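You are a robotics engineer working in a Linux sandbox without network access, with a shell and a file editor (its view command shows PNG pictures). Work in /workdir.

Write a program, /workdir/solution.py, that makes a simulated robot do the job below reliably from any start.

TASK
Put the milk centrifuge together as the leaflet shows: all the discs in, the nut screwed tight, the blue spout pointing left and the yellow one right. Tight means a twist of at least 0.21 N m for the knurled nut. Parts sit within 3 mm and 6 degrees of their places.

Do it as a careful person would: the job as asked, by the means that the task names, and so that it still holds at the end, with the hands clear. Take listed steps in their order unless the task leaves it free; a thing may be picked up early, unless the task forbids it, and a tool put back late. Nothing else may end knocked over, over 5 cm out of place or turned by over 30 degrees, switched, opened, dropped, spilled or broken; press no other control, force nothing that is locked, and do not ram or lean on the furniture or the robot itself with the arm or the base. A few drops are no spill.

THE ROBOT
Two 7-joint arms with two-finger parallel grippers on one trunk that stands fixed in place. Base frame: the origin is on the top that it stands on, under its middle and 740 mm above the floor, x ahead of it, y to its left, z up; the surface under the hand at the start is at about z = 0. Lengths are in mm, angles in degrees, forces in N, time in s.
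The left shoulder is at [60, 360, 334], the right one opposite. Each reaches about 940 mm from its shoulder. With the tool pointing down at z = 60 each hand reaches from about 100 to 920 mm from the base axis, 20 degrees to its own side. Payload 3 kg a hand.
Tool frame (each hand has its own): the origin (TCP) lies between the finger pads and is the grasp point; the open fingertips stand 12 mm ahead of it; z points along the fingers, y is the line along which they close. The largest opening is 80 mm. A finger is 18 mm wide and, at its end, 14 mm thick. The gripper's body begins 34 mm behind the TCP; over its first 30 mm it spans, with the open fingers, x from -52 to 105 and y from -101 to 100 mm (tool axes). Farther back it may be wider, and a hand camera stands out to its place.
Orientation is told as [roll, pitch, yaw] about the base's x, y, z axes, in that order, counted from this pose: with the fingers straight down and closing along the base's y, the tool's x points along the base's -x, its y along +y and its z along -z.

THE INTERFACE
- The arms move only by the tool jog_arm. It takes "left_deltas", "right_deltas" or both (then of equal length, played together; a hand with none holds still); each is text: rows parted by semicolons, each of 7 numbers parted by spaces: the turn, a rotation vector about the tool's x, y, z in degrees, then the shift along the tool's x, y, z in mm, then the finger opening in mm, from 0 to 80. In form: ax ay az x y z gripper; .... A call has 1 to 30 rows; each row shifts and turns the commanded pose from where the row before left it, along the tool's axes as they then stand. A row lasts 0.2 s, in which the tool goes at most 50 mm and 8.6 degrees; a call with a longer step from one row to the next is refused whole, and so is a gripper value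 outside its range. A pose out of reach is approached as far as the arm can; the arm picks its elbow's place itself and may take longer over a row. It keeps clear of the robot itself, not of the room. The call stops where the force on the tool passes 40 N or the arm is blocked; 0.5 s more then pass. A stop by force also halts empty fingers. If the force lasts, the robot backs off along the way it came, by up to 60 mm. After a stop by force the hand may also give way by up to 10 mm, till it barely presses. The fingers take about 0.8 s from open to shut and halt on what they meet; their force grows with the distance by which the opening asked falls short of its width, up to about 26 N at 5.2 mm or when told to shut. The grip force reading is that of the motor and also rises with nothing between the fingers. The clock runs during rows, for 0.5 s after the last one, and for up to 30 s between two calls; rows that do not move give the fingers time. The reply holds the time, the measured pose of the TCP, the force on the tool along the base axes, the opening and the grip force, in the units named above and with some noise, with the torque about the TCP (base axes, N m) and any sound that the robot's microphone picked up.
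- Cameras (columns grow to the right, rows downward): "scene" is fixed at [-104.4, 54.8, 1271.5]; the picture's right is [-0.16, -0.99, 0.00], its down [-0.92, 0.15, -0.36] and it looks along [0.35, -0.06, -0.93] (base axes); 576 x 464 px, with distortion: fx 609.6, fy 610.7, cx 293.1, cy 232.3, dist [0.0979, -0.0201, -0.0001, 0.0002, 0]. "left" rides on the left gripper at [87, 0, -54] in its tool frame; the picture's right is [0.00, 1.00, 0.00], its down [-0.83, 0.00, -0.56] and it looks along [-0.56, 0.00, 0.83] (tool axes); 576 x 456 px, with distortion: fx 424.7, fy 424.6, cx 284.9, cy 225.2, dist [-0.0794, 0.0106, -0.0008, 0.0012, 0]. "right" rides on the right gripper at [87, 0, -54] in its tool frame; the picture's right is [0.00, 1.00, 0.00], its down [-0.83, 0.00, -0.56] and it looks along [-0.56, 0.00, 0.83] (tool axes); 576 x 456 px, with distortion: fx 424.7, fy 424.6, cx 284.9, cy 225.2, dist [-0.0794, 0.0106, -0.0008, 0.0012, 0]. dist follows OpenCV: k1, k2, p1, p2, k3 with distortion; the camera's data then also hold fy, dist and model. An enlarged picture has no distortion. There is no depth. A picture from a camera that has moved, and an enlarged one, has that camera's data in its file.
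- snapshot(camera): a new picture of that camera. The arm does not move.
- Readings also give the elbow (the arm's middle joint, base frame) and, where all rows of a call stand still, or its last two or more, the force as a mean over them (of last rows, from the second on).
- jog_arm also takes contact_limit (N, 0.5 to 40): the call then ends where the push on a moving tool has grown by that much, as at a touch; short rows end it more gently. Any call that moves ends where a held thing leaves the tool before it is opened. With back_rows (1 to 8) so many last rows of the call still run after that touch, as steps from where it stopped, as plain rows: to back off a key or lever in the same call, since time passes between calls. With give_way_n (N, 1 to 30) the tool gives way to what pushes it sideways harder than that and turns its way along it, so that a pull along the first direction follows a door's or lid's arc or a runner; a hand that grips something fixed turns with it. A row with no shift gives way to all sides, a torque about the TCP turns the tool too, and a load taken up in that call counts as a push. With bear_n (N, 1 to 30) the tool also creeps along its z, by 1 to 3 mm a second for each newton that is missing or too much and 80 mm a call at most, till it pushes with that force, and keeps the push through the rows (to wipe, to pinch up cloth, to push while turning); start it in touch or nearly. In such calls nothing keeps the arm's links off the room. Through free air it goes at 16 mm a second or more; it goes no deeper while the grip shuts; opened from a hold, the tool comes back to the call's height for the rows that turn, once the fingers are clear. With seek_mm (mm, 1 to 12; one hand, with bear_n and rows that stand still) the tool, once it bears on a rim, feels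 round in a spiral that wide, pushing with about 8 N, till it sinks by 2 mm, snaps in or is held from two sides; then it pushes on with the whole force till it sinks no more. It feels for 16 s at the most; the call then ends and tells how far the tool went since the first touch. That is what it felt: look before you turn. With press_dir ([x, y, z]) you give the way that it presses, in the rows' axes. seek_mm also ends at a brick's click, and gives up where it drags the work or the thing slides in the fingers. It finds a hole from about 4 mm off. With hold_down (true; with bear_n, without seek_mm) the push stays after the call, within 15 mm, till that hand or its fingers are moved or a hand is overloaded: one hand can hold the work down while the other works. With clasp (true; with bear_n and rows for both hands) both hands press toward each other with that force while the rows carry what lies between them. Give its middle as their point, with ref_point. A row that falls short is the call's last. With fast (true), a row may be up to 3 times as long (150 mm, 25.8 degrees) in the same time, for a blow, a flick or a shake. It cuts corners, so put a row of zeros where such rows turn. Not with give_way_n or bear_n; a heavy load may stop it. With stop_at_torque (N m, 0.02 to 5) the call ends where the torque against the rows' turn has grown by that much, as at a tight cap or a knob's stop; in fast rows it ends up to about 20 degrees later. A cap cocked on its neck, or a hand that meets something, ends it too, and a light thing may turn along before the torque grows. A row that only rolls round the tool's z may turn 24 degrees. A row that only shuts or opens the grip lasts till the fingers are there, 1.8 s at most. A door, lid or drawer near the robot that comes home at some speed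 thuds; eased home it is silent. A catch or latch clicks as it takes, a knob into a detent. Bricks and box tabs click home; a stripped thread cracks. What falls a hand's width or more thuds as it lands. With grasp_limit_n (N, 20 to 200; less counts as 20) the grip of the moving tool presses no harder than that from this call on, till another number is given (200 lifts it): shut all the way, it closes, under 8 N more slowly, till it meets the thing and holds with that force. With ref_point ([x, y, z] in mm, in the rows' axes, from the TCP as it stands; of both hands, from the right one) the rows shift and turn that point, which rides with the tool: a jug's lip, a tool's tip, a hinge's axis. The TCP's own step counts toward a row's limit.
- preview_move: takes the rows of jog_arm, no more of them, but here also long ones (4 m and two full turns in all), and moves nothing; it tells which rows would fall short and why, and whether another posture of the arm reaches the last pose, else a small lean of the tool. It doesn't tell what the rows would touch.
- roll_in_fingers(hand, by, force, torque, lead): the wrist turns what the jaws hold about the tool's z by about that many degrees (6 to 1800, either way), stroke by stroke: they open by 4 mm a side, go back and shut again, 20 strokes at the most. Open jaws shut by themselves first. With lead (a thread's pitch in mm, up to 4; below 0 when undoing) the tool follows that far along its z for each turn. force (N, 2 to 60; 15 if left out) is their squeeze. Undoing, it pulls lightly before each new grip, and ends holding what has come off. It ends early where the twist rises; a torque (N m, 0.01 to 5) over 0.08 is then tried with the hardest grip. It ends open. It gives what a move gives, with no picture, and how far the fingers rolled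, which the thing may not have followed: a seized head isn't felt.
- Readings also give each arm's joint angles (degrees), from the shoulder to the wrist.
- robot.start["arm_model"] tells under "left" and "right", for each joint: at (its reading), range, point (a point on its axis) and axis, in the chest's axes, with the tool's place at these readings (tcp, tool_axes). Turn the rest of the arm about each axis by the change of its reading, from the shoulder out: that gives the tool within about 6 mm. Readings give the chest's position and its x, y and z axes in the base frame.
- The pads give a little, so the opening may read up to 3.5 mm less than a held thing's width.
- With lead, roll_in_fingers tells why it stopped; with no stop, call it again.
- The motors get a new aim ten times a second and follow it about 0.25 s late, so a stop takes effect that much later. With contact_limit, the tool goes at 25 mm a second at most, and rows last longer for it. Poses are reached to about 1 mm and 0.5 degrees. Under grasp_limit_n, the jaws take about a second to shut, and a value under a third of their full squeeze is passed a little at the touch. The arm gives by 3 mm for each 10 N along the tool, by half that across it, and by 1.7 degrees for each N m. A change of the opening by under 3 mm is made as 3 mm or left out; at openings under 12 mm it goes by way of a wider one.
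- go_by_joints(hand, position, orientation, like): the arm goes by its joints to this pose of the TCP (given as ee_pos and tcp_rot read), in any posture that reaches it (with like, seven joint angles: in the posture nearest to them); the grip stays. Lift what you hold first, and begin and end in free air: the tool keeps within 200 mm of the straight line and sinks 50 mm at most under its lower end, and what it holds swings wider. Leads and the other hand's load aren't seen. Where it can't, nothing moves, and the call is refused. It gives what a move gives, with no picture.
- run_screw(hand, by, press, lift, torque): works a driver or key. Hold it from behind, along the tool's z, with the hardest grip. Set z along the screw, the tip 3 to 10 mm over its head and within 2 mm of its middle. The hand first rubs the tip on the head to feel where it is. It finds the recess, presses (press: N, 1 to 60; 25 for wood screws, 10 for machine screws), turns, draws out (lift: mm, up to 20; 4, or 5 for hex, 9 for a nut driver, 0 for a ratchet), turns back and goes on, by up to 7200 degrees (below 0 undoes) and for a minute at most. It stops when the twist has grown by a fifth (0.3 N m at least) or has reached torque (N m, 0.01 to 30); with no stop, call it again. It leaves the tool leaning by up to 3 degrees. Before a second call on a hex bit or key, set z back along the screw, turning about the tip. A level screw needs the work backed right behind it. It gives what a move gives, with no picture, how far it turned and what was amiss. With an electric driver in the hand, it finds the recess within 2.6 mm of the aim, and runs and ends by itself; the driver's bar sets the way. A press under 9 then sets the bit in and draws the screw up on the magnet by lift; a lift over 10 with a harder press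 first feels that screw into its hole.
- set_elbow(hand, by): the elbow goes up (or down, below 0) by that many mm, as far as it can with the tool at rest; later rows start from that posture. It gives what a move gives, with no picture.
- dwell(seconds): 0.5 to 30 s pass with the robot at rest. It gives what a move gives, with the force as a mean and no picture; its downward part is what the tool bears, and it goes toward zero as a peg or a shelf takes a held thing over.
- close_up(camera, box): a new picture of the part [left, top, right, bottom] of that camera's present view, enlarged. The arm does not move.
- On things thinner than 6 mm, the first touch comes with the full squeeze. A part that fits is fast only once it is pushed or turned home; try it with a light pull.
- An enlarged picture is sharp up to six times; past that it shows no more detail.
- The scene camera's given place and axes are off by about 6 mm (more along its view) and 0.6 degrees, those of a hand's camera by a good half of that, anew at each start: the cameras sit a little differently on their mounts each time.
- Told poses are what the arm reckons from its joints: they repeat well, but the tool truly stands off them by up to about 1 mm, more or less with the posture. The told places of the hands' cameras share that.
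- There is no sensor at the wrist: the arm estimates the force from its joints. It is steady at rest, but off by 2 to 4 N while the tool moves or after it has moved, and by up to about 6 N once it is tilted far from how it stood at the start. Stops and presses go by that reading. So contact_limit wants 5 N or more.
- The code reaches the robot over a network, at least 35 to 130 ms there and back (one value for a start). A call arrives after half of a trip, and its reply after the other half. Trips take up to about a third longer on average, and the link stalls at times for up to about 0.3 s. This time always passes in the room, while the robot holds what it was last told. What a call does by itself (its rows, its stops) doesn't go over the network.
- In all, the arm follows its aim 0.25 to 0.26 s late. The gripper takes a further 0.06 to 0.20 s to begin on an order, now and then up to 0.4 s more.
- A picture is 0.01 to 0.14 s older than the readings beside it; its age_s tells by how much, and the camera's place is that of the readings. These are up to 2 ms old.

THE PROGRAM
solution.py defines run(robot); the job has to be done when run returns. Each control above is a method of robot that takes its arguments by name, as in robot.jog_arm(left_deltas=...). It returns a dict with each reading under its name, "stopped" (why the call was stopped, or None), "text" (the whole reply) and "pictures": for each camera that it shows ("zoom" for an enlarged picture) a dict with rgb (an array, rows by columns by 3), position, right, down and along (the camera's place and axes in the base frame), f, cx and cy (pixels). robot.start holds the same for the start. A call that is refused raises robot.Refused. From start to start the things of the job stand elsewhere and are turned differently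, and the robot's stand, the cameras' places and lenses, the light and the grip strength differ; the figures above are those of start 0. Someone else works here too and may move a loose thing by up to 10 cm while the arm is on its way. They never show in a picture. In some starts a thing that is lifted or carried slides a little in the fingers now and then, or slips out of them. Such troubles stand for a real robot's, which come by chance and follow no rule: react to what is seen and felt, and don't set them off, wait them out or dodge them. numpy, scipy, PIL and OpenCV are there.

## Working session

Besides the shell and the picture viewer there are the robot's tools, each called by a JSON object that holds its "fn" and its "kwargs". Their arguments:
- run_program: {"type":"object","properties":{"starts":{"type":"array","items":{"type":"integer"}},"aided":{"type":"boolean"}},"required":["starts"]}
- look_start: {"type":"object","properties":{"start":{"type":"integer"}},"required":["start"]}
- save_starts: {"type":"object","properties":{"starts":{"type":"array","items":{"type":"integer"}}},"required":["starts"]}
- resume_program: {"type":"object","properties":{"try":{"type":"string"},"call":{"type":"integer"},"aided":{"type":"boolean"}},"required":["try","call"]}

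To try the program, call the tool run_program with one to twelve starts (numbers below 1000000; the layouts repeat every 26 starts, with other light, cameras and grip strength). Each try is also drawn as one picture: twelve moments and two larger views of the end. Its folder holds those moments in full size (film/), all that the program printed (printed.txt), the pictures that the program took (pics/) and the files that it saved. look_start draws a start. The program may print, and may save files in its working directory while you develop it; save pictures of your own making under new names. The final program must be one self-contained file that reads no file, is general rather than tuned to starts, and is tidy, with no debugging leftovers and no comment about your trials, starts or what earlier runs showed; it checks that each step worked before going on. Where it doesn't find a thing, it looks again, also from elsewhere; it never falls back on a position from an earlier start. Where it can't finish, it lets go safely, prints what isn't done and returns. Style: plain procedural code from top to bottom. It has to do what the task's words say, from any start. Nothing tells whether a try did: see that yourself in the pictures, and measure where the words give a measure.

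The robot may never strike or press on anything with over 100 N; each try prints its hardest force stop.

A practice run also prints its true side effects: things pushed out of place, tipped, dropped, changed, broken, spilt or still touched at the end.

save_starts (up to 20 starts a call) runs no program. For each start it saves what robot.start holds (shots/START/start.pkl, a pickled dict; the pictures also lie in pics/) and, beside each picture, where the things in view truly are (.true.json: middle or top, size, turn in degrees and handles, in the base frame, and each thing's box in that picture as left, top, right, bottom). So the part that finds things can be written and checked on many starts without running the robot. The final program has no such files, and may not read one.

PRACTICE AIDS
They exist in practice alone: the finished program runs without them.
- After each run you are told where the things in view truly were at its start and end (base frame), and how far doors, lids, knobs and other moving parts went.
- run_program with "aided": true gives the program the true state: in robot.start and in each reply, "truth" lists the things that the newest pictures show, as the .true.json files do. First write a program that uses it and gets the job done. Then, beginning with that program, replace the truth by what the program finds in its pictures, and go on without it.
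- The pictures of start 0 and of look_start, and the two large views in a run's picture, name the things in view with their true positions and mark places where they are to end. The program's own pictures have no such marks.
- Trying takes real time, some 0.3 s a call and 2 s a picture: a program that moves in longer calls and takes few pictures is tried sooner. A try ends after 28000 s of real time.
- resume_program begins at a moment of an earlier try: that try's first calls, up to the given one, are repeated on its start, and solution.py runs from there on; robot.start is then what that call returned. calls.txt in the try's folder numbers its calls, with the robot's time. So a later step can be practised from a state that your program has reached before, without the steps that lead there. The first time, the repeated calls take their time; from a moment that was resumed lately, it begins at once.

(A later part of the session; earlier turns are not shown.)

```bash
cd /workdir && sed -n 1490,1990p solution.py
```

```text
    if empty(held.hand) or max(support, better) < min(0.17, 0.5 * held.support - 0.03):
        raise Setback('the %s has slipped' % held.name)
    if better > 1.15 * support + 0.02:
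        held.grip, held.seen = slid @ np.linalg.inv(held.seen) @ held.grip, slid


def dip(thing, hand, grip):
    """Lowers the open fingers to their place at a thing; says whether they get there."""
    goal = thing.pose @ np.linalg.inv(grip)
    if jog(hand, raised(goal, clearance(thing)), 5, contact_limit=12):
        return False
    settle(hand, raised(goal, clearance(thing)))
    lower(hand, goal, 3)
    note('down', (tool(hand) - goal)[:3, 3], now.reading[hand + '_force'])
    return tool(hand)[2, 3] < goal[2, 3] + 4


def grasp(thing, hand, grip, span):
    return dip(thing, hand, grip) and shut_on(thing, hand, span)


def shut_on(thing, hand, span):
    """Shuts the fingers; if they hold the thing, it is measured in them."""
    name, opening = thing.name, now.opening[hand]
    set_fingers(hand, 0)
    note('shut', width(hand), now.reading[hand + '_grip_force'], now.reading[hand + '_force'])
    if empty(hand) or not span - 5 < width(hand) < span + 2.5:
        set_fingers(hand, opening)
        return False
    view, swivel = look(hand), 1.5 * bool(PARTS[name].bars or lying(thing.pose))
    pivot = (np.linalg.inv(thing.pose) @ view.tool)[:3, 3]
    T, support = locate([view], name, thing.pose, (1, 1, 0.2, 0.2, 0.2, swivel), pivot=pivot)
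    grip = np.linalg.inv(view.tool) @ T
    seen, better = in_tool(view, name, grip, (1, 0.7, 1, 1, 1.5, swivel))
    now.held = Record(name=name, hand=hand, span=span, home=T, first=seen, seen=seen, support=better,
                      grip=seen if better > 1.4 * support else grip)
    note('gripped', grip[:3, 3], (T - thing.pose)[:3, 3], support, 'free', (seen - grip)[:3, 3], spin_of((seen @ np.linalg.inv(grip))[:3, :3]), better)
    remember(view, name, T)
    return True


def approach(plans):
    """Brings a hand over the thing that the plans are for; gives the plan that it follows."""
    thing = plans[0].thing
    if not review(plans[0].hand, thing):
        raise Setback('something has been moved')
    for plan in plans[now.retries % 2::2][:4] or plans:
        with suppress(Setback):
            note('plan', thing.name, plan.hand, plan.posture, 'pitch', plan.pitch, 'span', plan.span, plan.ease, plan.room)
            travel(plan.hand, plan.posture)
            if reaches(plan.hand, thing.pose @ np.linalg.inv(plan.grip)):
                return plan
    raise Setback('no hand gets to the %s' % thing.name)


def come_close(plan):
    """Opens the fingers, and measures the thing on the way down to it."""
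    thing, hand = plan.thing, plan.hand
    set_fingers(hand, plan.opening)
    measure(look(hand), thing, 3)
    jog(hand, raised(thing.pose @ np.linalg.inv(plan.grip), clearance(thing)))
    measure(look(hand), thing, 1)


def pick(plans):
    plan = approach(plans)
    thing, hand = plan.thing, plan.hand
    come_close(plan)
    if not grasp(thing, hand, plan.grip, plan.span):
        lose(thing, 'the fingers have missed the %s' % thing.name)
    forget(thing)
    if on_peg(thing.name, now.held.home):
        now.pegs.append(now.held.home)
    if jog(hand, raised(tool(hand), 22), 4) or jog(hand, raised(tool(hand), plan.hover - 22), 15):
        raise Setback('the %s does not come up' % thing.name)
    check_grip(look(hand))


def release():
    """Opens the fingers a little and draws the hand up."""
    hand = now.held.hand
    set_fingers(hand, min(now.held.span + (5 if now.held.name == 'float' else 9), 80))
    now.held = None
    jog(hand, raised(tool(hand), 25), 5)
    jog(hand, raised(tool(hand), 40))


def free_places(name, home):
    """Poses at which a part would have room on the table: near its home, then where both hands reach."""
    rest_pose = pose(0 * Z)
    if lying(home):
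        rest_pose = laid(name, home[:3, :3]) if name != 'tap' else PROPPED if home[2, 0] > 0.7 else FLAT
    reach = max([PARTS[name].radius + 25] + [length(piece.corners).max() for piece in PARTS[name].bars])
    spots = np.array([(x, now.machine[1, 3] + y, 0) for x in range(240, 640, 20) for y in range(-560, 561, 20)])
    posts = np.vstack([obstacles(), ROBOT_POSTS + (0, 0, 50, 0, 0), standing([(*now.machine[:2, 3], 110, 300)])])
    room = room_gap(spots[:, None] + 5 * Z, np.array([reach]), posts)
    chosen = []
    for centre, count in ((home[:3, 3], 6), (450 * X, 11)):
        order = np.argsort(0.05 * length(spots - centre) - np.minimum(room, 50))
        for spot in spots[order][room[order] > 0]:
            if len(chosen) < count and all(length(spot - other) > 70 for other in chosen):
                chosen.append(spot)
    return [[pose(spot, turn(2, yaw)) @ rest_pose for yaw in range(0, 360, 30)] for spot in chosen]


def free_pegs(name, home):
    """The same for a disc on the pegs that have been cleared, nearest first."""
    if name != 'disc' or lying(home):
        return []
    pegs = [T for T in now.pegs if all(apart(T, other.pose) > 55 for other in now.loose)]
    return [[pose([*T[:2, 3], ON_PEG], turn(2, yaw)) for yaw in range(0, 360, 30)]
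            for T in sorted(pegs, key=lambda T: apart(T, home))]


def put_down(places):
    """Sets the held part down at a place from which it is easily put in; says whether there is one."""
    held, posts, options = now.held, obstacles(), []
    for poses in places(held.name, held.home):
        tools = [T @ np.linalg.inv(held.grip) for T in poses]
        ways = [(*best_posture(held.hand, [raised(T, 65), T], posts), T) for T in tools]
        ways = sorted((option for option in ways if option[0] > 10),
                      key=lambda option: 0.1 * np.abs(option[1] - joints(held.hand)).sum() - option[0])
        for ease, q, T in ways[:8 if PARTS[held.name].bars else 1]:
            again = pick_plans(Record(name=held.name, pose=T @ held.grip), posts, True)
            options.append((min(ease + 30, ease_of(again)), q, T))
        if any(option[0] > 65 for option in options):
            break
    if not options:
        return False
    ease, q, T = max(options, key=lambda option: option[0])
    home = T @ held.grip
    note('aside', held.name, home[:3, 3], yaw_of(home), ease, q - joints(held.hand))
    travel(held.hand, q)
    with suppress(Setback):
        check_grip(look(held.hand))
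    T = home @ np.linalg.inv(held.grip)
    with suppress(Setback):
        settle(held.hand, raised(T, 14), 1)
    lower(held.hand, raised(T, -3), 7)
    if empty(held.hand):
        raise Setback('the %s has slipped' % held.name)
    home[:2, 3] = (tool(held.hand) @ held.grip)[:2, 3]
    now.loose.append(Record(name=held.name, pose=home))
    release()
    return True


def put_aside():
    if not put_down(free_pegs) and not put_down(free_places):
        raise Setback('there is no room to put the %s down' % now.held.name)


def backed(T, distance):
    return T @ pose(-distance * Z)


def meetings(hold):
    """Ways to show the held part to the other hand for that grip: the ease and the two postures."""
    held, posts = now.held, obstacles()
    first, taker = np.linalg.inv(held.grip), OTHER[held.hand]
    leftward = unit((backed(first, 200) - backed(hold, 200))[:3, 3]) * (1 if taker == 'right' else -1)
    ahead = unit(np.cross(leftward, (0.3, 0.5, 0.8)))
    for place, angle in product(product((430, 510), (-120, 0, 120), (250, 350)), range(0, 360, 30)):
        T = pose(place, turn(1, angle) @ np.array([ahead, leftward, np.cross(ahead, leftward)]))
        ease, q = best_posture(held.hand, [T @ first, backed(T @ first, 70)], posts, 20)
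        if ease > 0 and room_gap(apply(T, PARTS[held.name].skin), 30, posts) > 0:
            other_ease, other_q = best_posture(taker, [backed(T @ hold, 70), T @ hold], posts, 20)
            if other_ease > 0 and robot_gap(taker, *arm_balls(taker, other_q), q) > 3:
                yield min(ease, other_ease) - 0.05 * place[2], q, other_q


def hand_over():
    """Passes a part that is held the wrong way up to the other hand, which takes it the right way up."""
    held = now.held
    name, giver, taker = held.name, held.hand, OTHER[held.hand]
    options = [(*meeting, hold, span) for hold, span in second_grips(name, np.linalg.inv(held.grip), held.span)[:4]
               for meeting in meetings(hold)]
    if not options:
        raise Setback('the hands cannot meet to turn the %s over' % name)
    _, q, other_q, hold, span = max(options, key=lambda option: option[0])
    note('meeting', tool_at(giver, q)[:3, 3], q, other_q, hold[:3, 3])
    travel(giver, q)
    set_fingers(taker, span + HANDLING[name].spare)
    travel(taker, other_q, False)
    thing = Record(name=name, pose=tool(giver) @ held.grip)
    for distance, spread in ((35, 3), (0, 1)):
        view = look(taker)
        T, support = locate([view], name, thing.pose, [spread] * 3 + [2 * spread] * 3, pivot=apply(hold, PADS))
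        note('   offered', (T - thing.pose)[:3, 3], spin_of(T[:3, :3] @ thing.pose[:3, :3].T), support)
        remember(view, name, T)
        thing.pose = T
        if empty(giver) or support < 0.2 or jog(taker, backed(T @ hold, distance), 4, contact_limit=9):
            break
    note('   reached', (np.linalg.inv(thing.pose @ hold) @ tool(taker))[:3, 3])
    taken = length((tool(taker) - thing.pose @ hold)[:3, 3]) < 3 and shut_on(thing, taker, span)
    if taken:
        now.held.home = pose([*held.home[:2, 3], 0])
        set_fingers(giver, min(held.span + 14, 80))
    free = giver if taken else taker
    jog(free, backed(tool(free), 70), 10)
    rest(free)
    if not taken:
        raise Setback('the other hand does not get hold of the %s' % name)


def shift(thing):
    """Moves a thing to a better place on the table, and sets it upright; says whether it could."""
    plans = pick_plans(thing, obstacles([thing]), False)
    if plans:
        pick(plans)
        if lying(thing.pose) and thing.name != 'tap':
            hand_over()
        put_aside()
    return bool(plans)


def pulls(thing, posts):
    """The free, straight ways along the table that take a thing to the roomiest places."""
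    radius = PARTS[thing.name].radius
    ways = np.vstack([distance * heading(np.arange(0, 360, 15)) for distance in (45, 70, 95)])
    tracks = thing.pose[:3, 3] + 5 * Z + ways[:, None] * np.linspace(0.2, 1, 5)[:, None]
    room = room_gap(tracks[:, -1:], radius, np.vstack([posts, ROBOT_POSTS + (0, 0, 25, 0, 0)]))
    room[room_gap(tracks, radius, posts) < 0] = 0
    return [ways[k] for k in np.argsort(-room)[:8] if room[k] > 0]


def hook_plans(thing, posts):
    """Ways to put one finger of the open hand into a disc's hole and to draw it away, best first."""
    plans, hover = [], clearance(thing) + 10
    for pull in pulls(thing, posts):
        for pitch, yaw, finger in product((0, -10), range(0, 360, 10), (47, -47)):
            R = pointing(yaw, pitch)
            hold = pose((PARTS[thing.name].height - 7) * Z - R @ (0, finger, FINGER_AHEAD), R)
            poses = [pose(shift) @ thing.pose @ hold for shift in (hover * Z, 0 * Z, pull / 2, pull, pull + hover * Z)]
            for hand in HANDS if min(finger_room(T, 80, posts) for T in poses) > 1 else ():
                ease, q = best_posture(hand, poses, posts)
                if ease > -np.inf:
                    plans.append(Record(thing=thing, hand=hand, grip=np.linalg.inv(hold), opening=80, posture=q,
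                                        ease=ease, hover=hover, pull=pull))
                    note(vars(plans[-1]).update(room=0, pitch=pitch, span=finger))
        if ease_of(plans) > 10:
            break
    return sorted(plans, key=lambda plan: -plan.ease)


def drag(thing):
    """Draws a disc by its hole from a place where no hand can take it; says whether there is a way."""
    plans = hook_plans(thing, obstacles([thing])) if 'disc' in thing.name and not lying(thing.pose) else []
    if not plans:
        return False
    plan = approach(plans)
    come_close(plan)
    if not dip(thing, plan.hand, plan.grip):
        lose(thing, 'the finger has missed the hole of the %s' % thing.name)
    start = tool(plan.hand)
    jog(plan.hand, pose(plan.pull) @ start, 5, contact_limit=15)
    jog(plan.hand, pose(-2 * unit(plan.pull)) @ tool(plan.hand))
    thing.pose = pose([*(tool(plan.hand) - start)[:2, 3], 0]) @ thing.pose
    note('dragged', plan.pull, thing.pose[:3, 3])
    jog(plan.hand, raised(tool(plan.hand), plan.hover), 5)
    return True


def covering(thing):
    """The loose things that lean on this one."""
    return [other for other in now.loose if other.pose[2, 3] > thing.pose[2, 3] + 1.5 and tilt_of(other.pose) > 3
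            and not lying(other.pose)
            and apart(thing.pose, other.pose) < PARTS[thing.name].radius + PARTS[other.name].radius - 1]


def make_room(name):
    """Moves aside what could hardly be reached once that part, or with the base the whole bowl, is on the machine."""
    widest = 'hood' if name == 'base' else name
    posts = np.vstack([obstacles(now.loose), posts_of(Record(name=widest, pose=seat_of(widest)))])
    for thing in list(now.loose):
        if thing.name != name and apart(thing.pose, now.machine) < 250 and any(thing is other for other in now.loose):
            later = ease_of(pick_plans(thing, posts, False))
            if later < 30 and ease_of(pick_plans(thing, obstacles([thing]), False)) > later + 20:
                note('make room', thing.name, later)
                shift(thing)


def fetch(name):
    """Picks up a part of that name, after moving away whatever hinders that."""
    for wished_ease in (35, 35, 0, -np.inf):
        if name in missing():
            search(now.hints)
        things = [thing for thing in now.loose if thing.name == name]
        if not things:
            raise Setback('the %s is not to be found' % name)
        things.sort(key=lambda thing: 99 * len(covering(thing)) - thing.pose[2, 3]
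                    + 9 * now.retries * now.dice.random())
        thing, plans = things[0], []
        if covering(thing) and shift(covering(thing)[0]):
            continue
        for other in things:
            if ease_of(plans) < 50 and (other is thing or not covering(other)):
                plans = max(plans, pick_plans(other, obstacles([other]), True), key=ease_of)
        thing = plans[0].thing if plans else thing
        if ease_of(plans) < wished_ease:
            if ease_of(pick_plans(thing, obstacles([thing]), False)) > ease_of(plans) + 35 and shift(thing):
                continue
            neighbours = sorted(now.loose, key=lambda other: apart(other.pose, thing.pose))[1:4]
            helpful = [other for other in neighbours if apart(other.pose, thing.pose) < 200
                       and ease_of(pick_plans(thing, obstacles([thing, other]), False)) > max(ease_of(plans) + 35, 0)]
            if helpful and shift(helpful[0]) or not plans and drag(thing):
                continue
        if plans:
            return pick(plans)
    lose(thing, 'no hand gets to the %s' % name)


# ---------------------------------------------------------------- putting in place

def stack_covers():
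    return [(PARTS[thing.name], thing.pose) for thing in now.stack[:1] + now.stack[1:][-3:]]


def roll(hand, degrees, step, **options):
    """Rolls the tool about its z; gives why it was stopped, or None."""
    count = int(abs(degrees) / step) + 1
    return play(hand, [[0, 0, degrees / count, 0, 0, 0, now.opening[hand]]] * count, **options)


def turn_nut(hand, free):
    """One stroke, fast for as many degrees as the nut surely runs free.

    Gives how far it went, and whether the nut withstood a tight twist; it is then turned a little more.
    """
    start = tool(hand)

    def turned():
        return wrap(yaw_of(start) - yaw_of(tool(hand)) - STROKE / 2) + STROKE / 2

    if free > 20:
        jog(hand, raised(start, -1))
        roll(hand, min(free, STROKE), 22, stop_at_torque=2 * TIGHT)
    firm = turned() < STROKE - 40 and bool(roll(hand, STROKE - 15 - turned(), 8, stop_at_torque=TIGHT))
    if firm:
        note('   firm at', turned(), now.reading[hand + '_ft_torque'])
        roll(hand, 15, 4, stop_at_torque=2 * TIGHT)
        note('   then', turned(), now.reading[hand + '_ft_torque'], width(hand))
    return turned(), firm


def start_thread(seat):
    """Turns the held nut onto the spindle until it withstands a light pull.

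    Its two faces look alike, but only one takes the thread: if it does not take, it is turned over.
    """
    hand = now.held.hand
    for attempt in range(now.retries, now.retries + 3):
        insert(seat, 0.5 * (attempt > 1) * heading(137 * attempt))
        check_grip(look(hand), stack_covers(), True)
        check_nut_level()
        turned, _ = turn_nut(hand, STROKE)
        start = tool(hand)
        play(hand, [[0, 0, 0, 0, 0, -1, 0]] * 5)
        note('pulled', (tool(hand) - start)[2, 3], now.reading[hand + '_force'])
        if tool(hand)[2, 3] < start[2, 3] + 2:
            play(hand, [[0, 0, 0, 0, 0, 1, 0]] * 4)
            return
        jog(hand, raised(start, 12), 3)
        roll(hand, -turned, 22)
    jog(hand, raised(tool(hand), 40))
    now.held.grip = now.held.grip @ pose(PARTS['nut'].height * Z, turn(0, 180))
    hand_over()
    raise Setback('the nut does not take the thread')


def check_nut_level():
    if tilt_of(DOWN @ now.held.grip[:3, :3]) > 4:
        raise Setback('the nut has tipped in the fingers')


def tighten_nut():
    """Runs the nut down its thread, stroke by stroke, until it is tight.

    The twist's reading is noisy, so two fresh grips in a row must meet the twist at once.
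    """
    nut, withstood = now.stack[-1], 0
    hold, span, _ = next(grips(nut, 0))
    ease, q, seat, hand = max([(*placing(hand, 'nut', np.linalg.inv(hold)), hand) for hand in HANDS],
                              key=lambda option: option[0] + 20 * (apart(tool(option[3]), nut.pose) < 150))
    if ease == -np.inf:
        raise Setback('no hand can turn the nut')
    travel(hand, q)
    set_fingers(hand, span + 10)
    reckoned = nut.pose[2, 3] - seat[2, 3]
    for _ in range(22):
        view, guess = look(hand), raised(seat, max(reckoned, 0))
        T, support = locate([view], 'nut', guess, (1, 1, 1.5, 0, 0, 0), stack_covers()[:-1])
        note('nut', T[:3, 3] - seat[:3, 3], support, reckoned)
        remember(view, 'nut', T)
        seen = max((T if support > 0.15 else guess)[2, 3] - seat[2, 3], 0)
        nut.pose, reckoned = raised(seat, seen), seen if seen > 1.3 else reckoned
        settle(hand, nut.pose @ hold, 0.8)
        set_fingers(hand, 0)
        if abs(width(hand) - span) > 6:
            set_fingers(hand, span + 10)
            lose(now.stack.pop(), 'the nut is not on the spindle')
        turned, firm = turn_nut(hand, (reckoned - 1) * 360 / LEAD)
        set_fingers(hand, span + 10)
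        reckoned -= LEAD * turned / 360
        withstood = withstood + 1 if firm and turned < 45 and seen < 2 else 0
        if withstood == 2 or reckoned < -2.5:
            if withstood < 2:
                print('The fingers slip on the seated nut: it is as tight as the hardest grip makes it.')
            nut.pose = seat
            jog(hand, raised(tool(hand), 65), 10)
            return
        roll(hand, -turned, 22)
    raise Setback('the nut does not get tight')


def aim(view, seat):
    """The seat; for the nut, the float and the tap it is moved onto the axis of the part below."""
    held, under = now.held, now.stack[-1]
    covers = [(PARTS[held.name], view.tool @ held.grip)]
    T, support = locate([view], under.name, under.pose, (1, 1, 0.2, 0, 0, 0), covers)
    note('under', (T - now.machine)[:3, 3], support)
    if held.name in ('nut', 'float', 'tap') and support > 0.2:
        return pose([*T[:2, 3], seat[2, 3]], seat[:3, :3])
    return seat


def insert(seat, miss=0 * Z):
    """Lowers the held part onto its guide by touch; where it catches, it is tried a little aside."""
    held = now.held
    hand, name, how = held.hand, held.name, HANDLING[held.name]

    def at(height):
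        return pose(miss) @ raised(seat, height - seat[2, 3]) @ np.linalg.inv(held.grip)

    floor = lowest(name, held.grip, seat)
    top = max(how.entry + 5, floor + 5, 162 if name in ('base', 'hood') else 0)
    home = max(floor, how.entry if name == 'nut' else seat[2, 3])
    for attempt in range(8):
        settle(hand, at(top), 1)
        before, view = tool(hand) @ held.grip, look(hand)
        check_grip(view, stack_covers(), attempt > 0)
        if name == 'nut':
            check_nut_level()
        if attempt == 0:
            seat = aim(view, seat)
        else:
            # A part that has caught is tipped in the fingers, away from the side that it must go to.
            tipped = ((tool(hand) @ held.grip)[:3, 2] - before[:3, 2]) @ tool(hand)[:3, :3] * (1, 4, 0)
            note('   tipped', np.degrees(tipped))
            if length(tipped) > 0.03 and attempt < 4:
                miss = miss - 1.1 * unit(tool(hand)[:3, :3] @ tipped * (1, 1, 0))
            else:
                miss = 1.5 * heading(137 * attempt)
        settle(hand, at(top), 0.4)
        lower(hand, at(floor), 7 if name == 'nut' else 4)
        T = tool(hand) @ held.grip
        note('lowered', T[:3, 3] - seat[:3, 3], 'home', home - seat[2, 3], now.reading[hand + '_force'])
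        beside_hole = name == 'tap' and T[2, 3] < home - 1.5
        if T[2, 3] < home + 3 and not beside_hole:
            return
    raise Setback('the %s does not go in' % name)


def judge(views, name, seat):
    """The pose of a part that was let go over its seat, or None, and whether it sits right."""
    swivel = 3 * bool(PARTS[name].bars)
    T, support = locate(views, name, seat, (2, 2, 3, 2, 2, swivel), stack_covers())
    off, off_support = locate(views, name, seat, (5, 5, 3, 4, 4, swivel), stack_covers())
    note('seated', name, (T - seat)[:3, 3], 'tilt', tilt_of(T), 'yaw', wrap(yaw_of(T) - yaw_of(seat)), support, 'off', (off - seat)[:3, 3], off_support)
    if off_support > 1.2 * support:
        T, support = off, off_support
    remember(views[-1], name, T)
    level, level_support = locate(views, name, seat, (1.5, 1.5, 0.2, 0, 0, swivel), stack_covers())
    note('   level', (level - seat)[:3, 3], level_support)
    if level_support > (0.5 if name == 'tap' else 0.8) * support:
        T, support = level, level_support
    if support < 0.2:
        return None, False
    leeway = 3.3 if name == 'ring' else 5
    return T, apart(T, seat) < leeway and abs(T[2, 3] - seat[2, 3]) < 2.5 and tilt_of(T) < 4


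def inspect(hand, name, seat):
    """Judges a part from where the hand is and, if need be, from higher up as well."""
    view = look(hand)
    T, right = judge([view], name, seat)
    if not right:
        jog(hand, raised(tool(hand), 35))
        T, right = judge([view, look(hand)], name, seat)
    return T, right


def look_at_tower(top):
    """Views from all round of the machine and what is on it, up to that height."""
    hand = min(HANDS, key=lambda hand: apart(tool(hand), now.machine))
    set_fingers(hand, 80)
    return look_round(hand, max(top - 150, 0))


def found_in_place(name):
    """Whether a part that was last seen over the machine sits right on it; it is then counted in.
```

```bash
cd /workdir && cat t75.py | head -40; ls runs/051_start24/pics | awk -F_ '{print $1}' | sed -n '1,3p'; grep -n "" runs/051_start24/calls.txt | sed -n '530,560p' | cut -c1-170; cat runs/051_start24/notes.txt | cut -c1-200 | sed -n '340,420p'
```

```text
"""t75.py RUN calls: logged fits over their pictures"""
from lab import *
run=sys.argv[1];load_state(run);S=snaps(run);L=log_of(run)['log'];ims=[]
for c in map(int,sys.argv[2:]):
    es=[e for e in L if e['call']==c and 'pose' in e]
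    v=view_at(run,c,es[0]['width'] if es else 80,S)
    if es: v.eye=es[0]['eye']
    im=overlay(v,[(e['name'],e['pose']) for e in es[-1:]]);cv2.putText(im,'%d %s'%(c,[round(yaw_of(e['pose']),1) for e in es]),(5,20),0,0.7,(255,0,255),2);ims.append(im)
while len(ims)%3: ims.append(0*ims[0])
Image.fromarray(np.vstack([np.hstack(ims[k:k+3]) for k in range(0,len(ims),3)])).save('v/s.png')
000
000
000
530:530 749.8 s jog_arm
531:531 750.8 s jog_arm
532:532 754.7 s go_by_joints
533:533 757.5 s go_by_joints
534:534 759.7 s go_by_joints
535:535 759.8 s snapshot
536:536 763.9 s go_by_joints
537:537 764.0 s preview_move
538:538 765.1 s jog_arm
539:539 765.2 s snapshot
540:540 767.3 s jog_arm
541:541 769.5 s go_by_joints
542:542 771.5 s go_by_joints
543:543 773.6 s go_by_joints
544:544 773.7 s snapshot
545:545 779.4 s go_by_joints
546:546 779.5 s snapshot
547:547 785.2 s go_by_joints
548:548 785.3 s snapshot
549:549 789.0 s go_by_joints
550:550 789.0 s snapshot
551:551 792.6 s go_by_joints
552:552 792.7 s snapshot
553:553 796.2 s go_by_joints
554:554 796.3 s snapshot
555:555 800.6 s go_by_joints
556:556 802.6 s go_by_joints
557:557 802.7 s snapshot
558:558 807.8 s go_by_joints
559:559 807.8 s snapshot
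560:560 812.9 s go_by_joints
588|869|1393 measured disc [381.8 289.5  21.4] [-0.2  0.1 -0.4] tilt 29.89 0.46
592|874|1396    lower  0.09
592|874|1396 down [-0.9 -0.6  0.1] [-2.7, -1.8, 3.3]
593|875|1397 shut 55.30 23.90 [-2.3, -1.3, 3.3]
594|875|1398 gripped [ 0.8 -0.3 10.6] [-1.1  0.3  0.1] 0.28 free [ 0.9 -0.4 -0.7] [1.5 0.8 0.9] 0.46
597|878|1402 in hand disc same 0.44 slid 0.43 [ 0.1  0.  -0. ] [0. 0. 0.] 55.30 of 0.46
597|878|1410 aside disc [385.4 448.8  18.3] 60.00 63.62 [ -7.8  -3.7 -30.    9.8  40.5 -30.4 -12. ]
600|890|1421 in hand disc same 0.47 slid 0.47 [-0. -0.  0.] [ 0.1 -0.1 -0. ] 55.30 of 0.46
602|893|1424    lower stopped in row 4 (left hand): the force on the tool changed  10.04
603|894|1426    lower stopped in row 2 (left hand): the force on the tool changed  9.84
608|902|1432    review hood 0.38 0.30
608|902|1432    review disc 0.28 2.34
608|902|1432 plan disc left [  7.2  -1.2 -23.  167.1  -1.9  14.  -29. ] pitch 0 span 58 73.27 4.80
612|906|1436 measured disc [388.3 446.3  18.4] [ 2.8 -2.7  0.1] tilt 1.38 0.10
612|906|1436    level [389.2 445.9  18.3] 0.07
612|906|1436 SETBACK the disc is not where it was
613|908|1437 ===== disc
617|917|1446 search [385.5 449. ] ['disc'] 1 disc [385.2 454.3  22.3] 28 0.28
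617|917|1449    search gives [384.9 454.4  21.3] 28 0.27
649|991|1534    review hood 0.40 0.67
649|991|1534    review disc 0.51 0.12
649|991|1534 plan disc left [-14.8   2.4   6.9 157.7 -45.6  39.4 -29. ] pitch 0 span 58 87.32 6.69
653|995|1537 measured disc [384.  454.7  21.6] [-0.8  0.3  0.3] tilt 29.22 0.46
655|996|1538 measured disc [384.1 454.6  21.5] [ 0.1 -0.  -0.2] tilt 29.06 0.50
661|1003|1542    lower  -0.77
661|1003|1542 down [ 0.1 -0.2 -0.8] [-0.4, -1.6, 2.5]
662|1004|1544 shut 56.00 24.40 [-0.3, -1.3, 2.1]
663|1004|1545 gripped [ 0.8 -0.6  9.8] [-0.6 -0.1 -0. ] 0.49 free [ 0.1 -0.  -0. ] [0.3 0.3 0.2] 0.51
666|1008|1549 in hand disc same 0.54 slid 0.54 [ 0. -0. -0.] [ 0. -0.  0.] 56.00 of 0.51
666|1008|1550 aside disc [385.4 448.8  18.3] 60.00 66.43 [-17.1  -3.8   9.1   9.3  45.2 -25.2  13.7]
669|1012|1555 in hand disc same 0.50 slid 0.51 [-0.1 -0.   0.1] [ 0.  -0.2  0. ] 56.00 of 0.51
671|1015|1558    lower stopped in row 4 (left hand): the force on the tool changed  9.83
672|1016|1560    lower stopped in row 1 (left hand): the force on the tool changed  9.83
677|1024|1566    review hood 0.38 0.60
677|1024|1566    review disc 0.28 1.20
677|1024|1566 plan disc left [  6.7  -1.2 -22.6 167.1  -1.9  14.  -14. ] pitch 0 span 58 73.31 4.80
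681|1028|1570 measured disc [388.3 447.   18.8] [ 2.9 -1.9  0.5] tilt 0.72 0.11
681|1028|1570    level [388.  446.6  18.3] 0.09
681|1028|1570 SETBACK the disc is not where it was
682|1030|1571 ===== disc
686|1039|1580 search [385.4 448.9] ['disc'] 1 disc [384.8 453.7  23.2] 29 0.29
686|1039|1583    search gives [384.8 453.9  21.4] 29 0.26
718|1114|1671    review hood 0.39 0.32
718|1114|1671    review disc 0.51 0.18
718|1114|1671 plan disc left [  83.   -41.4  -94.5  155.7  -79.8   72.2 -189. ] pitch 0 span 58 59.49 4.35
722|1121|1676 measured disc [384.9 454.6  21.4] [0.1 0.7 0. ] tilt 28.97 0.51
724|1122|1678 measured disc [385.  454.3  21.9] [ 0.1 -0.3  0.4] tilt 29.06 0.54
728|1127|1681    lower  0.35
728|1127|1681 down [-0.5  0.2  0.4] [-1.7, -1.5, 2.0]
729|1128|1682 shut 56.80 23.90 [-1.6, -1.4, 1.8]
730|1128|1683 gripped [ 0.3 -0.6 11. ] [ 0.3  0.3 -0.4] 0.47 free [ 0.2 -0.  -0. ] [ 0.2  0.4 -0.1] 0.49
733|1131|1687 in hand disc same 0.52 slid 0.57 [-0.3 -0.   0.1] [-0.1 -0.5  0. ] 56.80 of 0.49
733|1131|1697 aside disc [385.4 448.8  18.3] 30.00 64.50 [-18.5  14.2  -0.4   7.   17.9 -42.    6. ]
736|1144|1710 in hand disc same 0.52 slid 0.56 [-0.2  0.   0.1] [ 0.  -0.4  0. ] 56.40 of 0.49
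738|1147|1713    lower stopped in row 4 (left hand): the force on the tool changed  9.56
740|1149|1715    lower stopped in row 3 (left hand): the force on the tool changed  9.16
745|1160|1725    review hood 0.39 0.34
745|1160|1725    review disc 0.23 1.98
745|1160|1725 plan disc left [  63.   -48.1  -96.5  159.8  -78.4   49.  -174. ] pitch 0 span 58 72.37 4.80
750|1167|1731 measured disc [383.  451.7  19.7] [-2.4  2.5  1.4] tilt 0.83 0.13
750|1167|1731    level [382.7 452.5  18.3] 0.11
750|1167|1731 SETBACK the disc is not where it was
751|1169|1733 ===== disc
756|1181|1745 search [385.4 449.2] ['disc'] 1 disc [384.3 454.5  21. ] 28 0.27
756|1181|1748    search gives [384.2 454.4  22. ] 28 0.25
791|1262|1846    review hood 0.45 0.78
791|1262|1846    review disc 0.57 0.24
791|1262|1846 plan disc right [  63.4   71.4    7.8   48.3    4.2   34.2 -194. ] pitch 0 span 58 62.77 4.29
795|1266|1849 measured disc [384.5 455.3  21.7] [ 0.3  0.9 -0.3] tilt 29.17 0.53
797|1267|1851 measured disc [384.6 455.5  21.8] [0.  0.2 0.1] tilt 28.97 0.58
801|1272|1855    lower  -0.20
801|1272|1855 down [-0.4  0.4 -0.2] [-0.7, -0.6, 1.3]
802|1274|1856 shut 56.40 23.80 [-0.7, -0.5, 1.3]
803|1274|1857 gripped [-0.2  0.2 10.1] [ 0.1 -0.1 -0. ] 0.57 free [-0. -0.  0.] [ 0.1 -0.   0.1] 0.56
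806|1277|1862 in hand disc same 0.50 slid 0.50 [0. 0. 0.] [-0.1  0.1 -0. ] 56.40 of 0.56
806|1277|1863 aside disc [384.6 367.6  18.3] -0.00 85.27 [  4.   -4.2 -10.6  -2.4  -0.4  33.5   3.6]
809|1281|1869 in hand disc same 0.52 slid 0.53 [ 0. -0.  0.] [-0.   0.1 -0. ] 56.40 of 0.56
812|1286|1875    lower stopped in row 8 (right hand): the force on the tool changed 7.00
817|1299|1887    review hood 0.47 1.20
817|1299|1887    review disc 0.28 1.63
817|1299|1887 plan disc right [  66.2   68.5   -0.3   44.5    0.3   67.  -189. ] pitch 0 span 58 92.44 4.80
```

```bash
cd /workdir && sed -n 1440,1495p solution.py; grep -n "^def lower" -A32 solution.py; grep -n "^def settle" -A16 solution.py; grep -n "HANDLING = " -A22 solution.py; grep -n "'disc'" solution.py | cut -c1-200; sed -n 1990,2140p solution.py
```

```text
                    places[kind] = placing(hand, thing.name, grip)[0] if final else 50
                if ease > -np.inf and places[kind] > -np.inf:
                    ease += 0.5 * places[kind] + 3 * min(places[kind], 0)
                    ease += 2 * min(room, 8) + 10 * min(room, 0) - awkward - 200 * slant
                    plans.append(Record(thing=thing, hand=hand, grip=grip, span=span, opening=opening, posture=q,
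                                        ease=ease, hover=hover))
                    note(setattr(plans[-1], 'room', room) or setattr(plans[-1], 'pitch', pitch))
        if ease_of(plans) > 50:
            break
    return sorted(plans, key=lambda plan: -plan.ease)


def ease_of(plans):
    return max([plan.ease for plan in plans], default=-np.inf)


# ---------------------------------------------------------------- picking up

def empty(hand):
    return width(hand) < 0.5


def in_tool(view, name, guess, spread, covers=()):
    """A held part's pose in the tool's frame, and how well the view bears it out.

    The spread is given level along the pads, across them and downward; it turns about the pads.
    """
    across = view.tool[:3, 1]
    along = unit(np.cross(Z, across))
    axes = np.column_stack([along, across, np.cross(along, across)])
    T, support = locate([view], name, view.tool @ guess, spread, covers, axes, apply(np.linalg.inv(guess), PADS))
    return np.linalg.inv(view.tool) @ T, support


def check_grip(view, covers=(), touched=False):
    """Follows how the held part has slid in the fingers, or has been tipped by a touch."""
    held = now.held
    spread = (0.7, 0.7, 3, 1.5, 4, 2 * bool(PARTS[held.name].bars))
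    _, support = in_tool(view, held.name, held.seen, (0.1, 0.1, 0.1, 0.1, 0.1, 0), covers)
    slid, better = in_tool(view, held.name, held.seen, spread, covers)
    if max(support, better) < 0.75 * held.support:
        guesses = [held.first] + [pose(-slide * view.tool[2, :3]) @ held.seen for slide in (6, 12)]
        if touched:
            guesses += [pose(PADS, turn(1, tip)) @ pose(-PADS) @ held.seen for tip in (-24, -16, -8, 8, 16, 24)]
        fits = [in_tool(view, held.name, guess, spread, covers) for guess in guesses]
        far, best = max(fits, key=lambda fit: fit[1])
        if best > 1.2 * max(support, better) + 0.03:
            slid, better = far, best
    note('in hand', held.name, 'same', support, 'slid', better, (slid - held.seen)[:3, 3], spin_of((slid @ np.linalg.inv(held.seen))[:3, :3]), width(held.hand), 'of', held.support)
    remember(view, held.name, view.tool @ slid)
    if empty(held.hand) or max(support, better) < min(0.17, 0.5 * held.support - 0.03):
        raise Setback('the %s has slipped' % held.name)
    if better > 1.15 * support + 0.02:
        held.grip, held.seen = slid @ np.linalg.inv(held.seen) @ held.grip, slid


927:def lower(hand, goal, gently):
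928-    """Lowers the tool to the goal or until it touches, for the last few mm gently."""
929-    for _ in range(3):
930-        height = tool(hand)[2, 3]
931-        stopped = height > goal[2, 3] + gently + 1 and jog(hand, raised(goal, gently), 3, contact_limit=9)
932-        stopped = stopped or jog(hand, goal, 1, contact_limit=6)
933-        note('   lower', (stopped or '')[:60], tool(hand)[2, 3] - goal[2, 3])
934-        if not stopped or tool(hand)[2, 3] < goal[2, 3] + gently + 1 or tool(hand)[2, 3] > height - 1:
935-            return
936-
937-
938-def set_fingers(hand, opening):
939-    now.opening[hand] = opening
940-    play(hand, still(hand, 3))
941-
942-
943-def posts_of(thing):
944-    """Upright posts that cover a thing; under the tank on the machine there is room."""
945-    part = PARTS[thing.name]
946-    corners = np.vstack([part.profile, (part.profile + np.roll(part.profile, 1, 0)) / 2])
947-    posts = [(0, 0, r, z) for r, z in corners if lying(thing.pose)
948-             or not np.any((corners[:, 0] >= r) & (corners[:, 1] >= z) & (corners.sum(1) > r + z))]
949-    posts += [(piece.pose[0, 3] + k * piece.half[0], 0, 1.3 * piece.half[1] + piece.coat,
950-               piece.corners[:, 2].max() + piece.coat) for piece in part.bars for k in (-0.8, -0.4, 0, 0.4, 0.8)]
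951-    posts = np.array(posts, float)
952-    tops = apply(thing.pose, posts[:, [0, 1, 3]])
953-    posts = np.column_stack([tops[:, :2], posts[:, 2], tops[:, 2] + posts[:, 2] * length(thing.pose[:2, 2])])
954-    return standing(posts, thing.pose[2, 3] + 9) if thing.name == 'tank' and thing.pose[2, 3] > 150 else standing(posts)
955-
956-
957-def obstacles(without=()):
958-    things = [thing for thing in now.loose + now.stack if not any(thing is other for other in without)]
959-    return np.vstack([now.fixtures] + [posts_of(thing) for thing in things])
915:def settle(hand, goal, within=0.6):
916-    """Brings the tool to the goal as exactly as the arm can."""
917-    for attempt in range(7):
918-        stopped = jog(hand, goal, 20)
919-        allowed = within if attempt < 3 else 0.4 * attempt
920-        if apart(tool(hand), goal) < allowed and abs(tool(hand) - goal)[2, 3] < 1.5:
921-            return
922-        if stopped:
923-            break
924-    raise Setback('the %s hand does not get where it should' % hand)
925-
926-
927-def lower(hand, goal, gently):
928-    """Lowers the tool to the goal or until it touches, for the last few mm gently."""
929-    for _ in range(3):
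930-        height = tool(hand)[2, 3]
931-        stopped = height > goal[2, 3] + gently + 1 and jog(hand, raised(goal, gently), 3, contact_limit=9)
179:HANDLING = {name: Record(**dict(zip(FIELDS, values))) for name, *values in [
180-    ('base', 35, 0, 0, 19, 21, 82, 158),
181-    ('ring', 1.6, 32.75, 0, 5.5, 16, 87.6, 92),
182-    ('cone', 26, 0, 0, 26.4, 20, 92, 138),
183-    ('disc', -1.5, 0, 0, 58, 12, 95.2, 139.5),
184-    ('brass disc', 14.5, 0, 0, 36, 18, 119.5, 139.5),
185-    ('hood', 43, 0, 0, 44, 18, 96, 118),
186-    ('nut', 2, 0, 0, 32, 16, 148, 158),
187-    ('blue spout', 36, 46.9, 0, 3.4, 16, 72, 79),
188-    ('yellow spout', 23, 46.9, 0, 3.4, 16, 118, 124),
189-    ('chamber', 27, 46.9, 0, 3.4, 16, 150, 156),
190-    ('float', 7, 0, 0, 50, 16, 168, 182),
191-    ('tank', 56, 70.7, 8, 2.6, 17, 186, 192),
192-    ('tap', 67, 0, 0, 14, 20, 203, 209)]}
193-
194-
195-def inside(part, points):
196-    """Which points, given in the part's own frame, lie within it."""
197-    rows, columns = part.solid.shape
198-    row = np.clip(points[..., 2] * 4 + 5.5, 0, rows - 1).astype(int)
199-    column = np.minimum(np.hypot(points[..., 0], points[..., 1]) * 4 + 0.5, columns - 1).astype(int)
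200-    within = part.solid[row, column]
201-    for piece in part.bars:
139:    'disc': shape('grey', (20, 11), [(29, 0), (29, 2.4), (18, 13.4), (13.6, 13.4), (13.6, 11), (17, 11)]),
163:ORDER = ['base', 'ring', 'cone'] + ['disc'] * 7 + [
172:TUMBLES = {'base': (119,), 'cone': (108, 180), 'disc': (180,), 'brass disc': (120, 180), 'hood': (90, 180),
183:    ('disc', -1.5, 0, 0, 58, 12, 95.2, 139.5),
699:    return [np.eye(4)] + [FLAT] * (name == 'tap') + [pose(ON_PEG * Z)] * ('disc' in name)
788:    elif 'disc' in name and guess[2, 3] < ON_PEG - 5:
1311:    height = HANDLING[name].seat + 3.5 * sum(thing.name == name == 'disc' for thing in now.stack)
1317:    return name == 'disc' and T[2, 3] > ON_PEG / 2 and at_rest(name, T)
1399:    if name == 'disc':
1435:            slant = max(abs(T[2, 1]) - 0.15 * (thing.name != 'disc'), 0)
1597:    if name != 'disc' or lying(home):
1737:    plans = hook_plans(thing, obstacles([thing])) if 'disc' in thing.name and not lying(thing.pose) else []
2003:    the_one_below = T is not None and 'disc' in name and T[2, 3] < seat[2, 3] - 2
2114:    put_in = name == now.stack[-1].name != 'disc'
    """Whether a part that was last seen over the machine sits right on it; it is then counted in.

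    If it lies askew there, it is counted as a loose thing.
    """
    if name not in missing() or not any(length(hint - now.machine[:2, 3]) < 100 for hint in now.hints):
        return False
    seat = raised(seat_of(name), 9 if name == 'nut' else 0)
    now.loose.append(Record(name=name, pose=raised(seat, 15)))
    try:
        views = look_at_tower(seat[2, 3] + PARTS[name].height + 15)
    finally:
        now.loose.pop()
    T, right = judge(views, name, seat)
    the_one_below = T is not None and 'disc' in name and T[2, 3] < seat[2, 3] - 2
    if T is not None and not the_one_below:
        (now.stack if right else now.loose).append(Record(name=name, pose=T))
    return right


def place():
    """Puts the held part in; if it does not sit right, it is taken up and put in again."""
    hand, name = now.held.hand, now.held.name
    ease, q, seat = placing(hand, name, now.held.grip)
    note('place', name, q, ease)
    if ease == -np.inf:
        raise Setback('the %s cannot be put in with this grip' % name)
    travel(hand, q)
    check_grip(look(hand))
    if name == 'nut':
        start_thread(seat)
        now.stack.append(Record(name=name, pose=raised(seat, 8)))
        return release()
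    for attempt in range(3):
        held = now.held
        insert(seat)
        release()
        T, right = inspect(hand, name, seat)
        note('RIGHT' if right else 'WRONG')
        if right:
            now.stack.append(Record(name=name, pose=T))
            return
        now.hints = [seat[:2, 3]]
        if attempt == 2 or T is None or name == 'tap' or T[2, 3] < lowest(name, held.grip, seat) - 1.5:
            break
        if not grasp(Record(name=name, pose=T), hand, held.grip, held.span):
            break
    raise Setback('the %s does not sit right' % name)


def check_spout():
    """Measures from all round which way the uppermost spout points; if it is off, it counts as loose again."""
    spout = now.stack[-1]
    views = look_at_tower(spout.pose[2, 3] + PARTS[spout.name].height)
    T, _ = locate(views, spout.name, spout.pose, (1, 1, 0.2, 0, 0, 0))
    T = T @ pose(0 * Z, turn(2, spout_yaw(views, spout.name, T)))
    spout.pose, support = locate(views, 'tube', T, (0, 0, 0, 0, 0, 3), [(PARTS[spout.name], T)])
    askew = abs(wrap(yaw_of(spout.pose) - yaw_of(seat_of(spout.name))))
    note('spout points', len(views), yaw_of(T), yaw_of(spout.pose), askew, support)
    if support < 0.1:
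        raise Setback('the tube of the %s is not to be seen' % spout.name)
    if askew > 2.5 + 0.3 * now.retries:
        now.loose.append(now.stack.pop())
        raise Setback('the %s points %.0f degrees off' % (spout.name, askew))


def over_tap():
    """Takes a hand over the tap in the tank; gives that hand, the grip and its width."""
    tap, options = now.stack[-1], []
    for hold, span, _ in grips(tap, 0):
        for hand in HANDS:
            ease, q = best_posture(hand, [raised(tap.pose @ hold, 65), tap.pose @ hold], obstacles([tap]))
            options.append((ease + 20 * (apart(tool(hand), tap.pose) < 150), q, hand, hold, span))
    _, q, hand, hold, span = max(options, key=lambda option: option[0])
    travel(hand, q)
    set_fingers(hand, span + 20)
    tap.pose = locate([look(hand)], 'tap', tap.pose, (1.5, 1.5, 0.2, 0, 0, 1), stack_covers()[:-1])[0]
    return hand, np.linalg.inv(hold), span


def press_tap():
    """Pushes the tap home with the shut fingertips, until it is felt to sink no more."""
    hand, grip, _ = over_tap()
    tap, heights = now.stack[-1], []
    on_top = raised(tap.pose @ np.linalg.inv(grip), TAP_HOME - tap.pose[2, 3] + TAP_LENGTH - HANDLING['tap'].tips)
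    set_fingers(hand, 0)
    for _ in range(4):
        settle(hand, raised(on_top, 15))
        jog(hand, raised(on_top, -6), 1.5, contact_limit=6)
        heights.append(tool(hand)[2, 3] - on_top[2, 3])
        note('touch', heights[-1], now.reading[hand + '_force'])
        sunk = len(heights) > 1 and (abs(heights[-1]) < 1 or heights[-2] - heights[-1] < 0.5)
        if not sunk:
            play(hand, still(hand, 6), bear_n=30)
            note('pressed', (tool(hand) - on_top)[:3, 3], now.reading[hand + '_force'], width(hand))
        jog(hand, raised(tool(hand), 50 if sunk else 20))
        if sunk:
            break
    if abs(heights[-1]) > 2.5:
        raise Setback('the tap does not go home')
    tap.pose[2, 3] = TAP_HOME


def centre_tower():
    """The tiers have some play on each other; by the tap, they are drawn onto the machine's axis."""
    tank, tap = now.stack[-2:]
    for attempt in range(3):
        views = look_at_tower(TAP_HOME + TAP_LENGTH)
        T, support = locate(views, 'tank', tank.pose, (1.5, 1.5, 0.5, 0, 0, 0), [(PARTS['tap'], tap.pose)])
        note('tower', len(views), (T - now.machine)[:3, 3], support, [locate([v], 'tank', T, (1.5, 1.5, 0.2, 0, 0, 0), [(PARTS['tap'], tap.pose)])[0][:2, 3] - now.machine[:2, 3] for v in views])
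        if support > 0.2 and apart(T, now.machine) < 1 + 0.5 * attempt:
            return
        if support > 0.2 and attempt < 2:
            hand, grip, span = over_tap()
            if grasp(tap, hand, grip, span):
                tap.pose[:2, 3] += now.machine[:2, 3] - T[:2, 3]
                with suppress(Setback, now.robot.Refused):
                    settle(hand, pose([*(tap.pose - tool(hand) @ now.held.grip)[:2, 3], 0]) @ tool(hand), 0.4)
                release()
    raise Setback('the tank is not seen on the axis of the machine')


# ---------------------------------------------------------------- the whole job

def assemble(name):
    put_in = name == now.stack[-1].name != 'disc'
    if not put_in and not found_in_place(name):
        if name in ('base', 'hood', 'blue spout', 'yellow spout', 'chamber', 'tank'):
            make_room(name)
        fetch(name)
        # On the table only the very fingertips get at a disc's rim; on a peg they take it firmly.
        if not on_peg(name, now.held.home) and put_down(free_pegs):
            fetch(name)
        place()
    if name == 'nut':
        tighten_nut()
    if 'spout' in name:
        check_spout()


def back_off():
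    """After a setback: draws the hands up, and puts down what is still held."""
    for hand in HANDS:
        rise = 50 if tool(hand)[2, 3] < 300 else 0
        if now.held and now.held.hand == hand and apart(tool(hand) @ now.held.grip, now.machine) < 20:
            rise = max(rise, OVER_SPINDLE - (tool(hand) @ now.held.grip)[2, 3])
        here, there = (post_gaps(*hand_balls(raised(tool(hand), up), width(hand)), obstacles()) for up in (0, rise))
        if rise and there > min(here, 0) - 3:
            jog(hand, raised(tool(hand), rise), 8)
    if now.held:
        hand = now.held.hand
        if empty(hand):
```

```bash
cd /workdir && python3 - <<'E'
import glob,re
for f in sorted(glob.glob('runs/0[345]*/notes.txt')):
    L=open(f).read().split('\n');out=[]
    for i,l in enumerate(L):
        if 'aside disc' in l and '18.3]' in l:
            for m in L[i+1:i+8]:
                if ' lower' in m:
                    out.append(m.split()[-1]);break
    if out: print(f.split('/')[1],out)
E
python3 t75.py 051_start24 387 394 396 404 411 418 2>&1 | tail -3
```

```text
037_start55 ['2.09', '2.27', '1.85']
037_start90 ['1.99', '2.68']
041_start52 ['1.66']
042_start78 ['1.75', '2.10']
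042_start79 ['2.07']
042_start80 ['6.65']
042_start81 ['1.73', '2.31', '1.45']
042_start82 ['2.23']
042_start83 ['2.01']
042_start84 ['2.50', '2.02']
042_start85 ['1.90', '6.33']
042_start86 ['2.24', '2.64']
042_start87 ['1.88', '2.46']
042_start88 ['2.38', '1.65']
042_start89 ['1.86']
044_start52 ['1.85', '2.24']
044_start53 ['2.00']
044_start56 ['1.92']
045_start52 ['2.41', '1.93']
045_start53 ['2.22']
045_start56 ['1.78']
046_start104 ['1.53', '2.75']
046_start105 ['1.58']
046_start106 ['1.87']
046_start107 ['1.82', '2.23', '2.17']
046_start108 ['2.26']
046_start91 ['1.92', '2.21', '2.29']
046_start92 ['1.97', '2.29']
046_start93 ['1.68', '2.01']
046_start94 ['2.07', '2.05']
046_start96 ['2.08', '6.78', '2.51', '1.85', '1.56', '1.89', '5.43', '5.11', '2.05', '1.59', '1.79']
046_start97 ['2.61']
047_start107 ['1.97', '5.33', '2.25']
047_start109 ['1.98', '6.90']
047_start111 ['1.90', '1.82']
047_start112 ['2.36', '6.08']
047_start113 ['2.05', '1.39']
047_start114 ['1.83', '1.91']
047_start115 ['1.89']
047_start116 ['1.96', '2.04']
047_start95 ['2.03']
047_start96 ['1.79', '2.33', '1.83', '6.55']
048_start109 ['2.12', '2.25']
048_start117 ['2.24', '2.16', '6.47', '5.74']
048_start118 ['2.01', '6.91']
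048_start119 ['2.24', '2.26']
048_start120 ['1.97', '1.98']
048_start122 ['1.54', '1.50', '2.09', '1.52']
048_start123 ['2.12']
048_start130 ['1.78', '2.43']
048_start131 ['2.25']
048_start132 ['1.92']
048_start133 ['1.91', '2.02', '7.61']
051_start24 ['2.08', '7.97', '10.16', '10.04', '9.83', '9.56', '7.00', '9.07', '10.31']
051_start50 ['1.98']
```

```bash
cd /workdir && python3 - <<'E'
import glob,re,collections
C=collections.Counter()
for f in sorted(glob.glob('runs/04[0-9]*/notes.txt'))+sorted(glob.glob('runs/051*/notes.txt')):
    L=open(f).read().split('\n');cur=None;n=0;k=0
    for l in L:
        if '=====' in l or 'RIGHT' in l or 'WRONG' in l:
            if cur=='disc' and n: C[n]+=1
            if cur=='disc' and n>2: print(f,n)
            n=0
            if '=====' in l: cur=l.split('===== ')[1]
        if 'lowered' in l: n+=1
print(sorted(C.items()))
E
sed -n 1386,1440p solution.py
```

```text
runs/042_start85/notes.txt 3
runs/042_start85/notes.txt 3
runs/045_start53/notes.txt 3
runs/046_start105/notes.txt 5
runs/048_start130/notes.txt 8
runs/048_start131/notes.txt 5
runs/051_start24/notes.txt 8
[(1, 362), (2, 9), (3, 3), (5, 2), (8, 2)]
def second_grips(name, first, first_span):
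    """The usual grips that the other hand can take while one holds the part at that pose, best first."""
    taken, options = hand_balls(first, first_span + 10), []
    for pitch in (0, 20, 42):
        for hold, span, _ in grips(Record(name=name, pose=rests(name)[-1]), pitch):
            gap = ball_gaps(*hand_balls(hold, span + HANDLING[name].spare), *taken)
            if gap > 3:
                options.append((min(gap, 25) - 0.15 * pitch, hold, span))
    return [option[1:] for option in sorted(options, key=lambda option: -option[0])]


def lowest(name, grip, seat):
    """The lowest height to which a held part's foot is taken; discs slide down the rest of the way."""
    if name == 'disc':
        return max(127, seat[2, 3] + 12) - np.linalg.inv(grip)[2, 3]
    return seat[2, 3] + {'ring': 1.5, 'nut': 6}.get(name, -2.5)


def placing(hand, name, grip):
    """The easiest way to bring a held part to its seat: the ease, the posture over it and the seat."""
    options, hover = [], max(posts_of(thing)[:, 3].max() for thing in now.stack) + 30
    for yaw in {'tap': (0, 180), 'blue spout': (0,), 'yellow spout': (0,)}.get(name, range(0, 360, 30)):
        seat = seat_of(name) @ pose(0 * Z, turn(2, yaw))
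        heights = hover, lowest(name, grip, seat)
        poses = [raised(seat, height - seat[2, 3]) @ np.linalg.inv(grip) for height in heights]
        if name == 'nut':
            poses += [poses[1] @ pose(0 * Z, turn(2, roll)) for roll in np.linspace(0, STROKE, 6)[1:]]
        options.append((*best_posture(hand, poses, obstacles(now.stack)), seat))
    return max(options, key=lambda option: option[0])


def finger_room(T, opening, posts):
    """The gap between the open fingers at T and what stands round them."""
    balls = finger_balls(opening)
    middles = apply(T, balls[:, :3])
    under = (middles[:, 2] - balls[:, 3]).min() + 3
    return min(room_gap(middles, balls[:, 3], posts), 10 * under if under < 0 else 99)


def pick_plans(thing, posts, final):
    """Ways to pick a thing up, best first; if final, only those with which it can be put in."""
    plans, off_the_spindle = [], OVER_SPINDLE - thing.pose[2, 3] if apart(thing.pose, now.machine) < 20 else 0
    for pitch, hover, awkward in APPROACHES[:-2] if final else APPROACHES:
        hover, places = max(hover, clearance(thing) + 5, off_the_spindle), {}
        for index, (hold, span, fit) in enumerate(grips(thing, pitch)):
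            T, grip, opening = thing.pose @ hold, np.linalg.inv(hold), min(span + HANDLING[thing.name].spare, 80)
            room, on_the_way, over = (finger_room(raised(T, up), opening, posts) for up in (0, clearance(thing), hover))
            free = room > -4 and on_the_way > 0 and over > 4
            # The fingers should be level; at a leaning disc the lower one would meet the table too soon.
            slant = max(abs(T[2, 1]) - 0.15 * (thing.name != 'disc'), 0)
            for hand in HANDS if free and (fit or not final) else ():
                ease, q = best_posture(hand, [raised(T, hover), T], posts)
                kind = (hand, index if PARTS[thing.name].bars else round(grip[1, 3]))
                if ease > -np.inf and kind not in places:
                    places[kind] = placing(hand, thing.name, grip)[0] if final else 50
```

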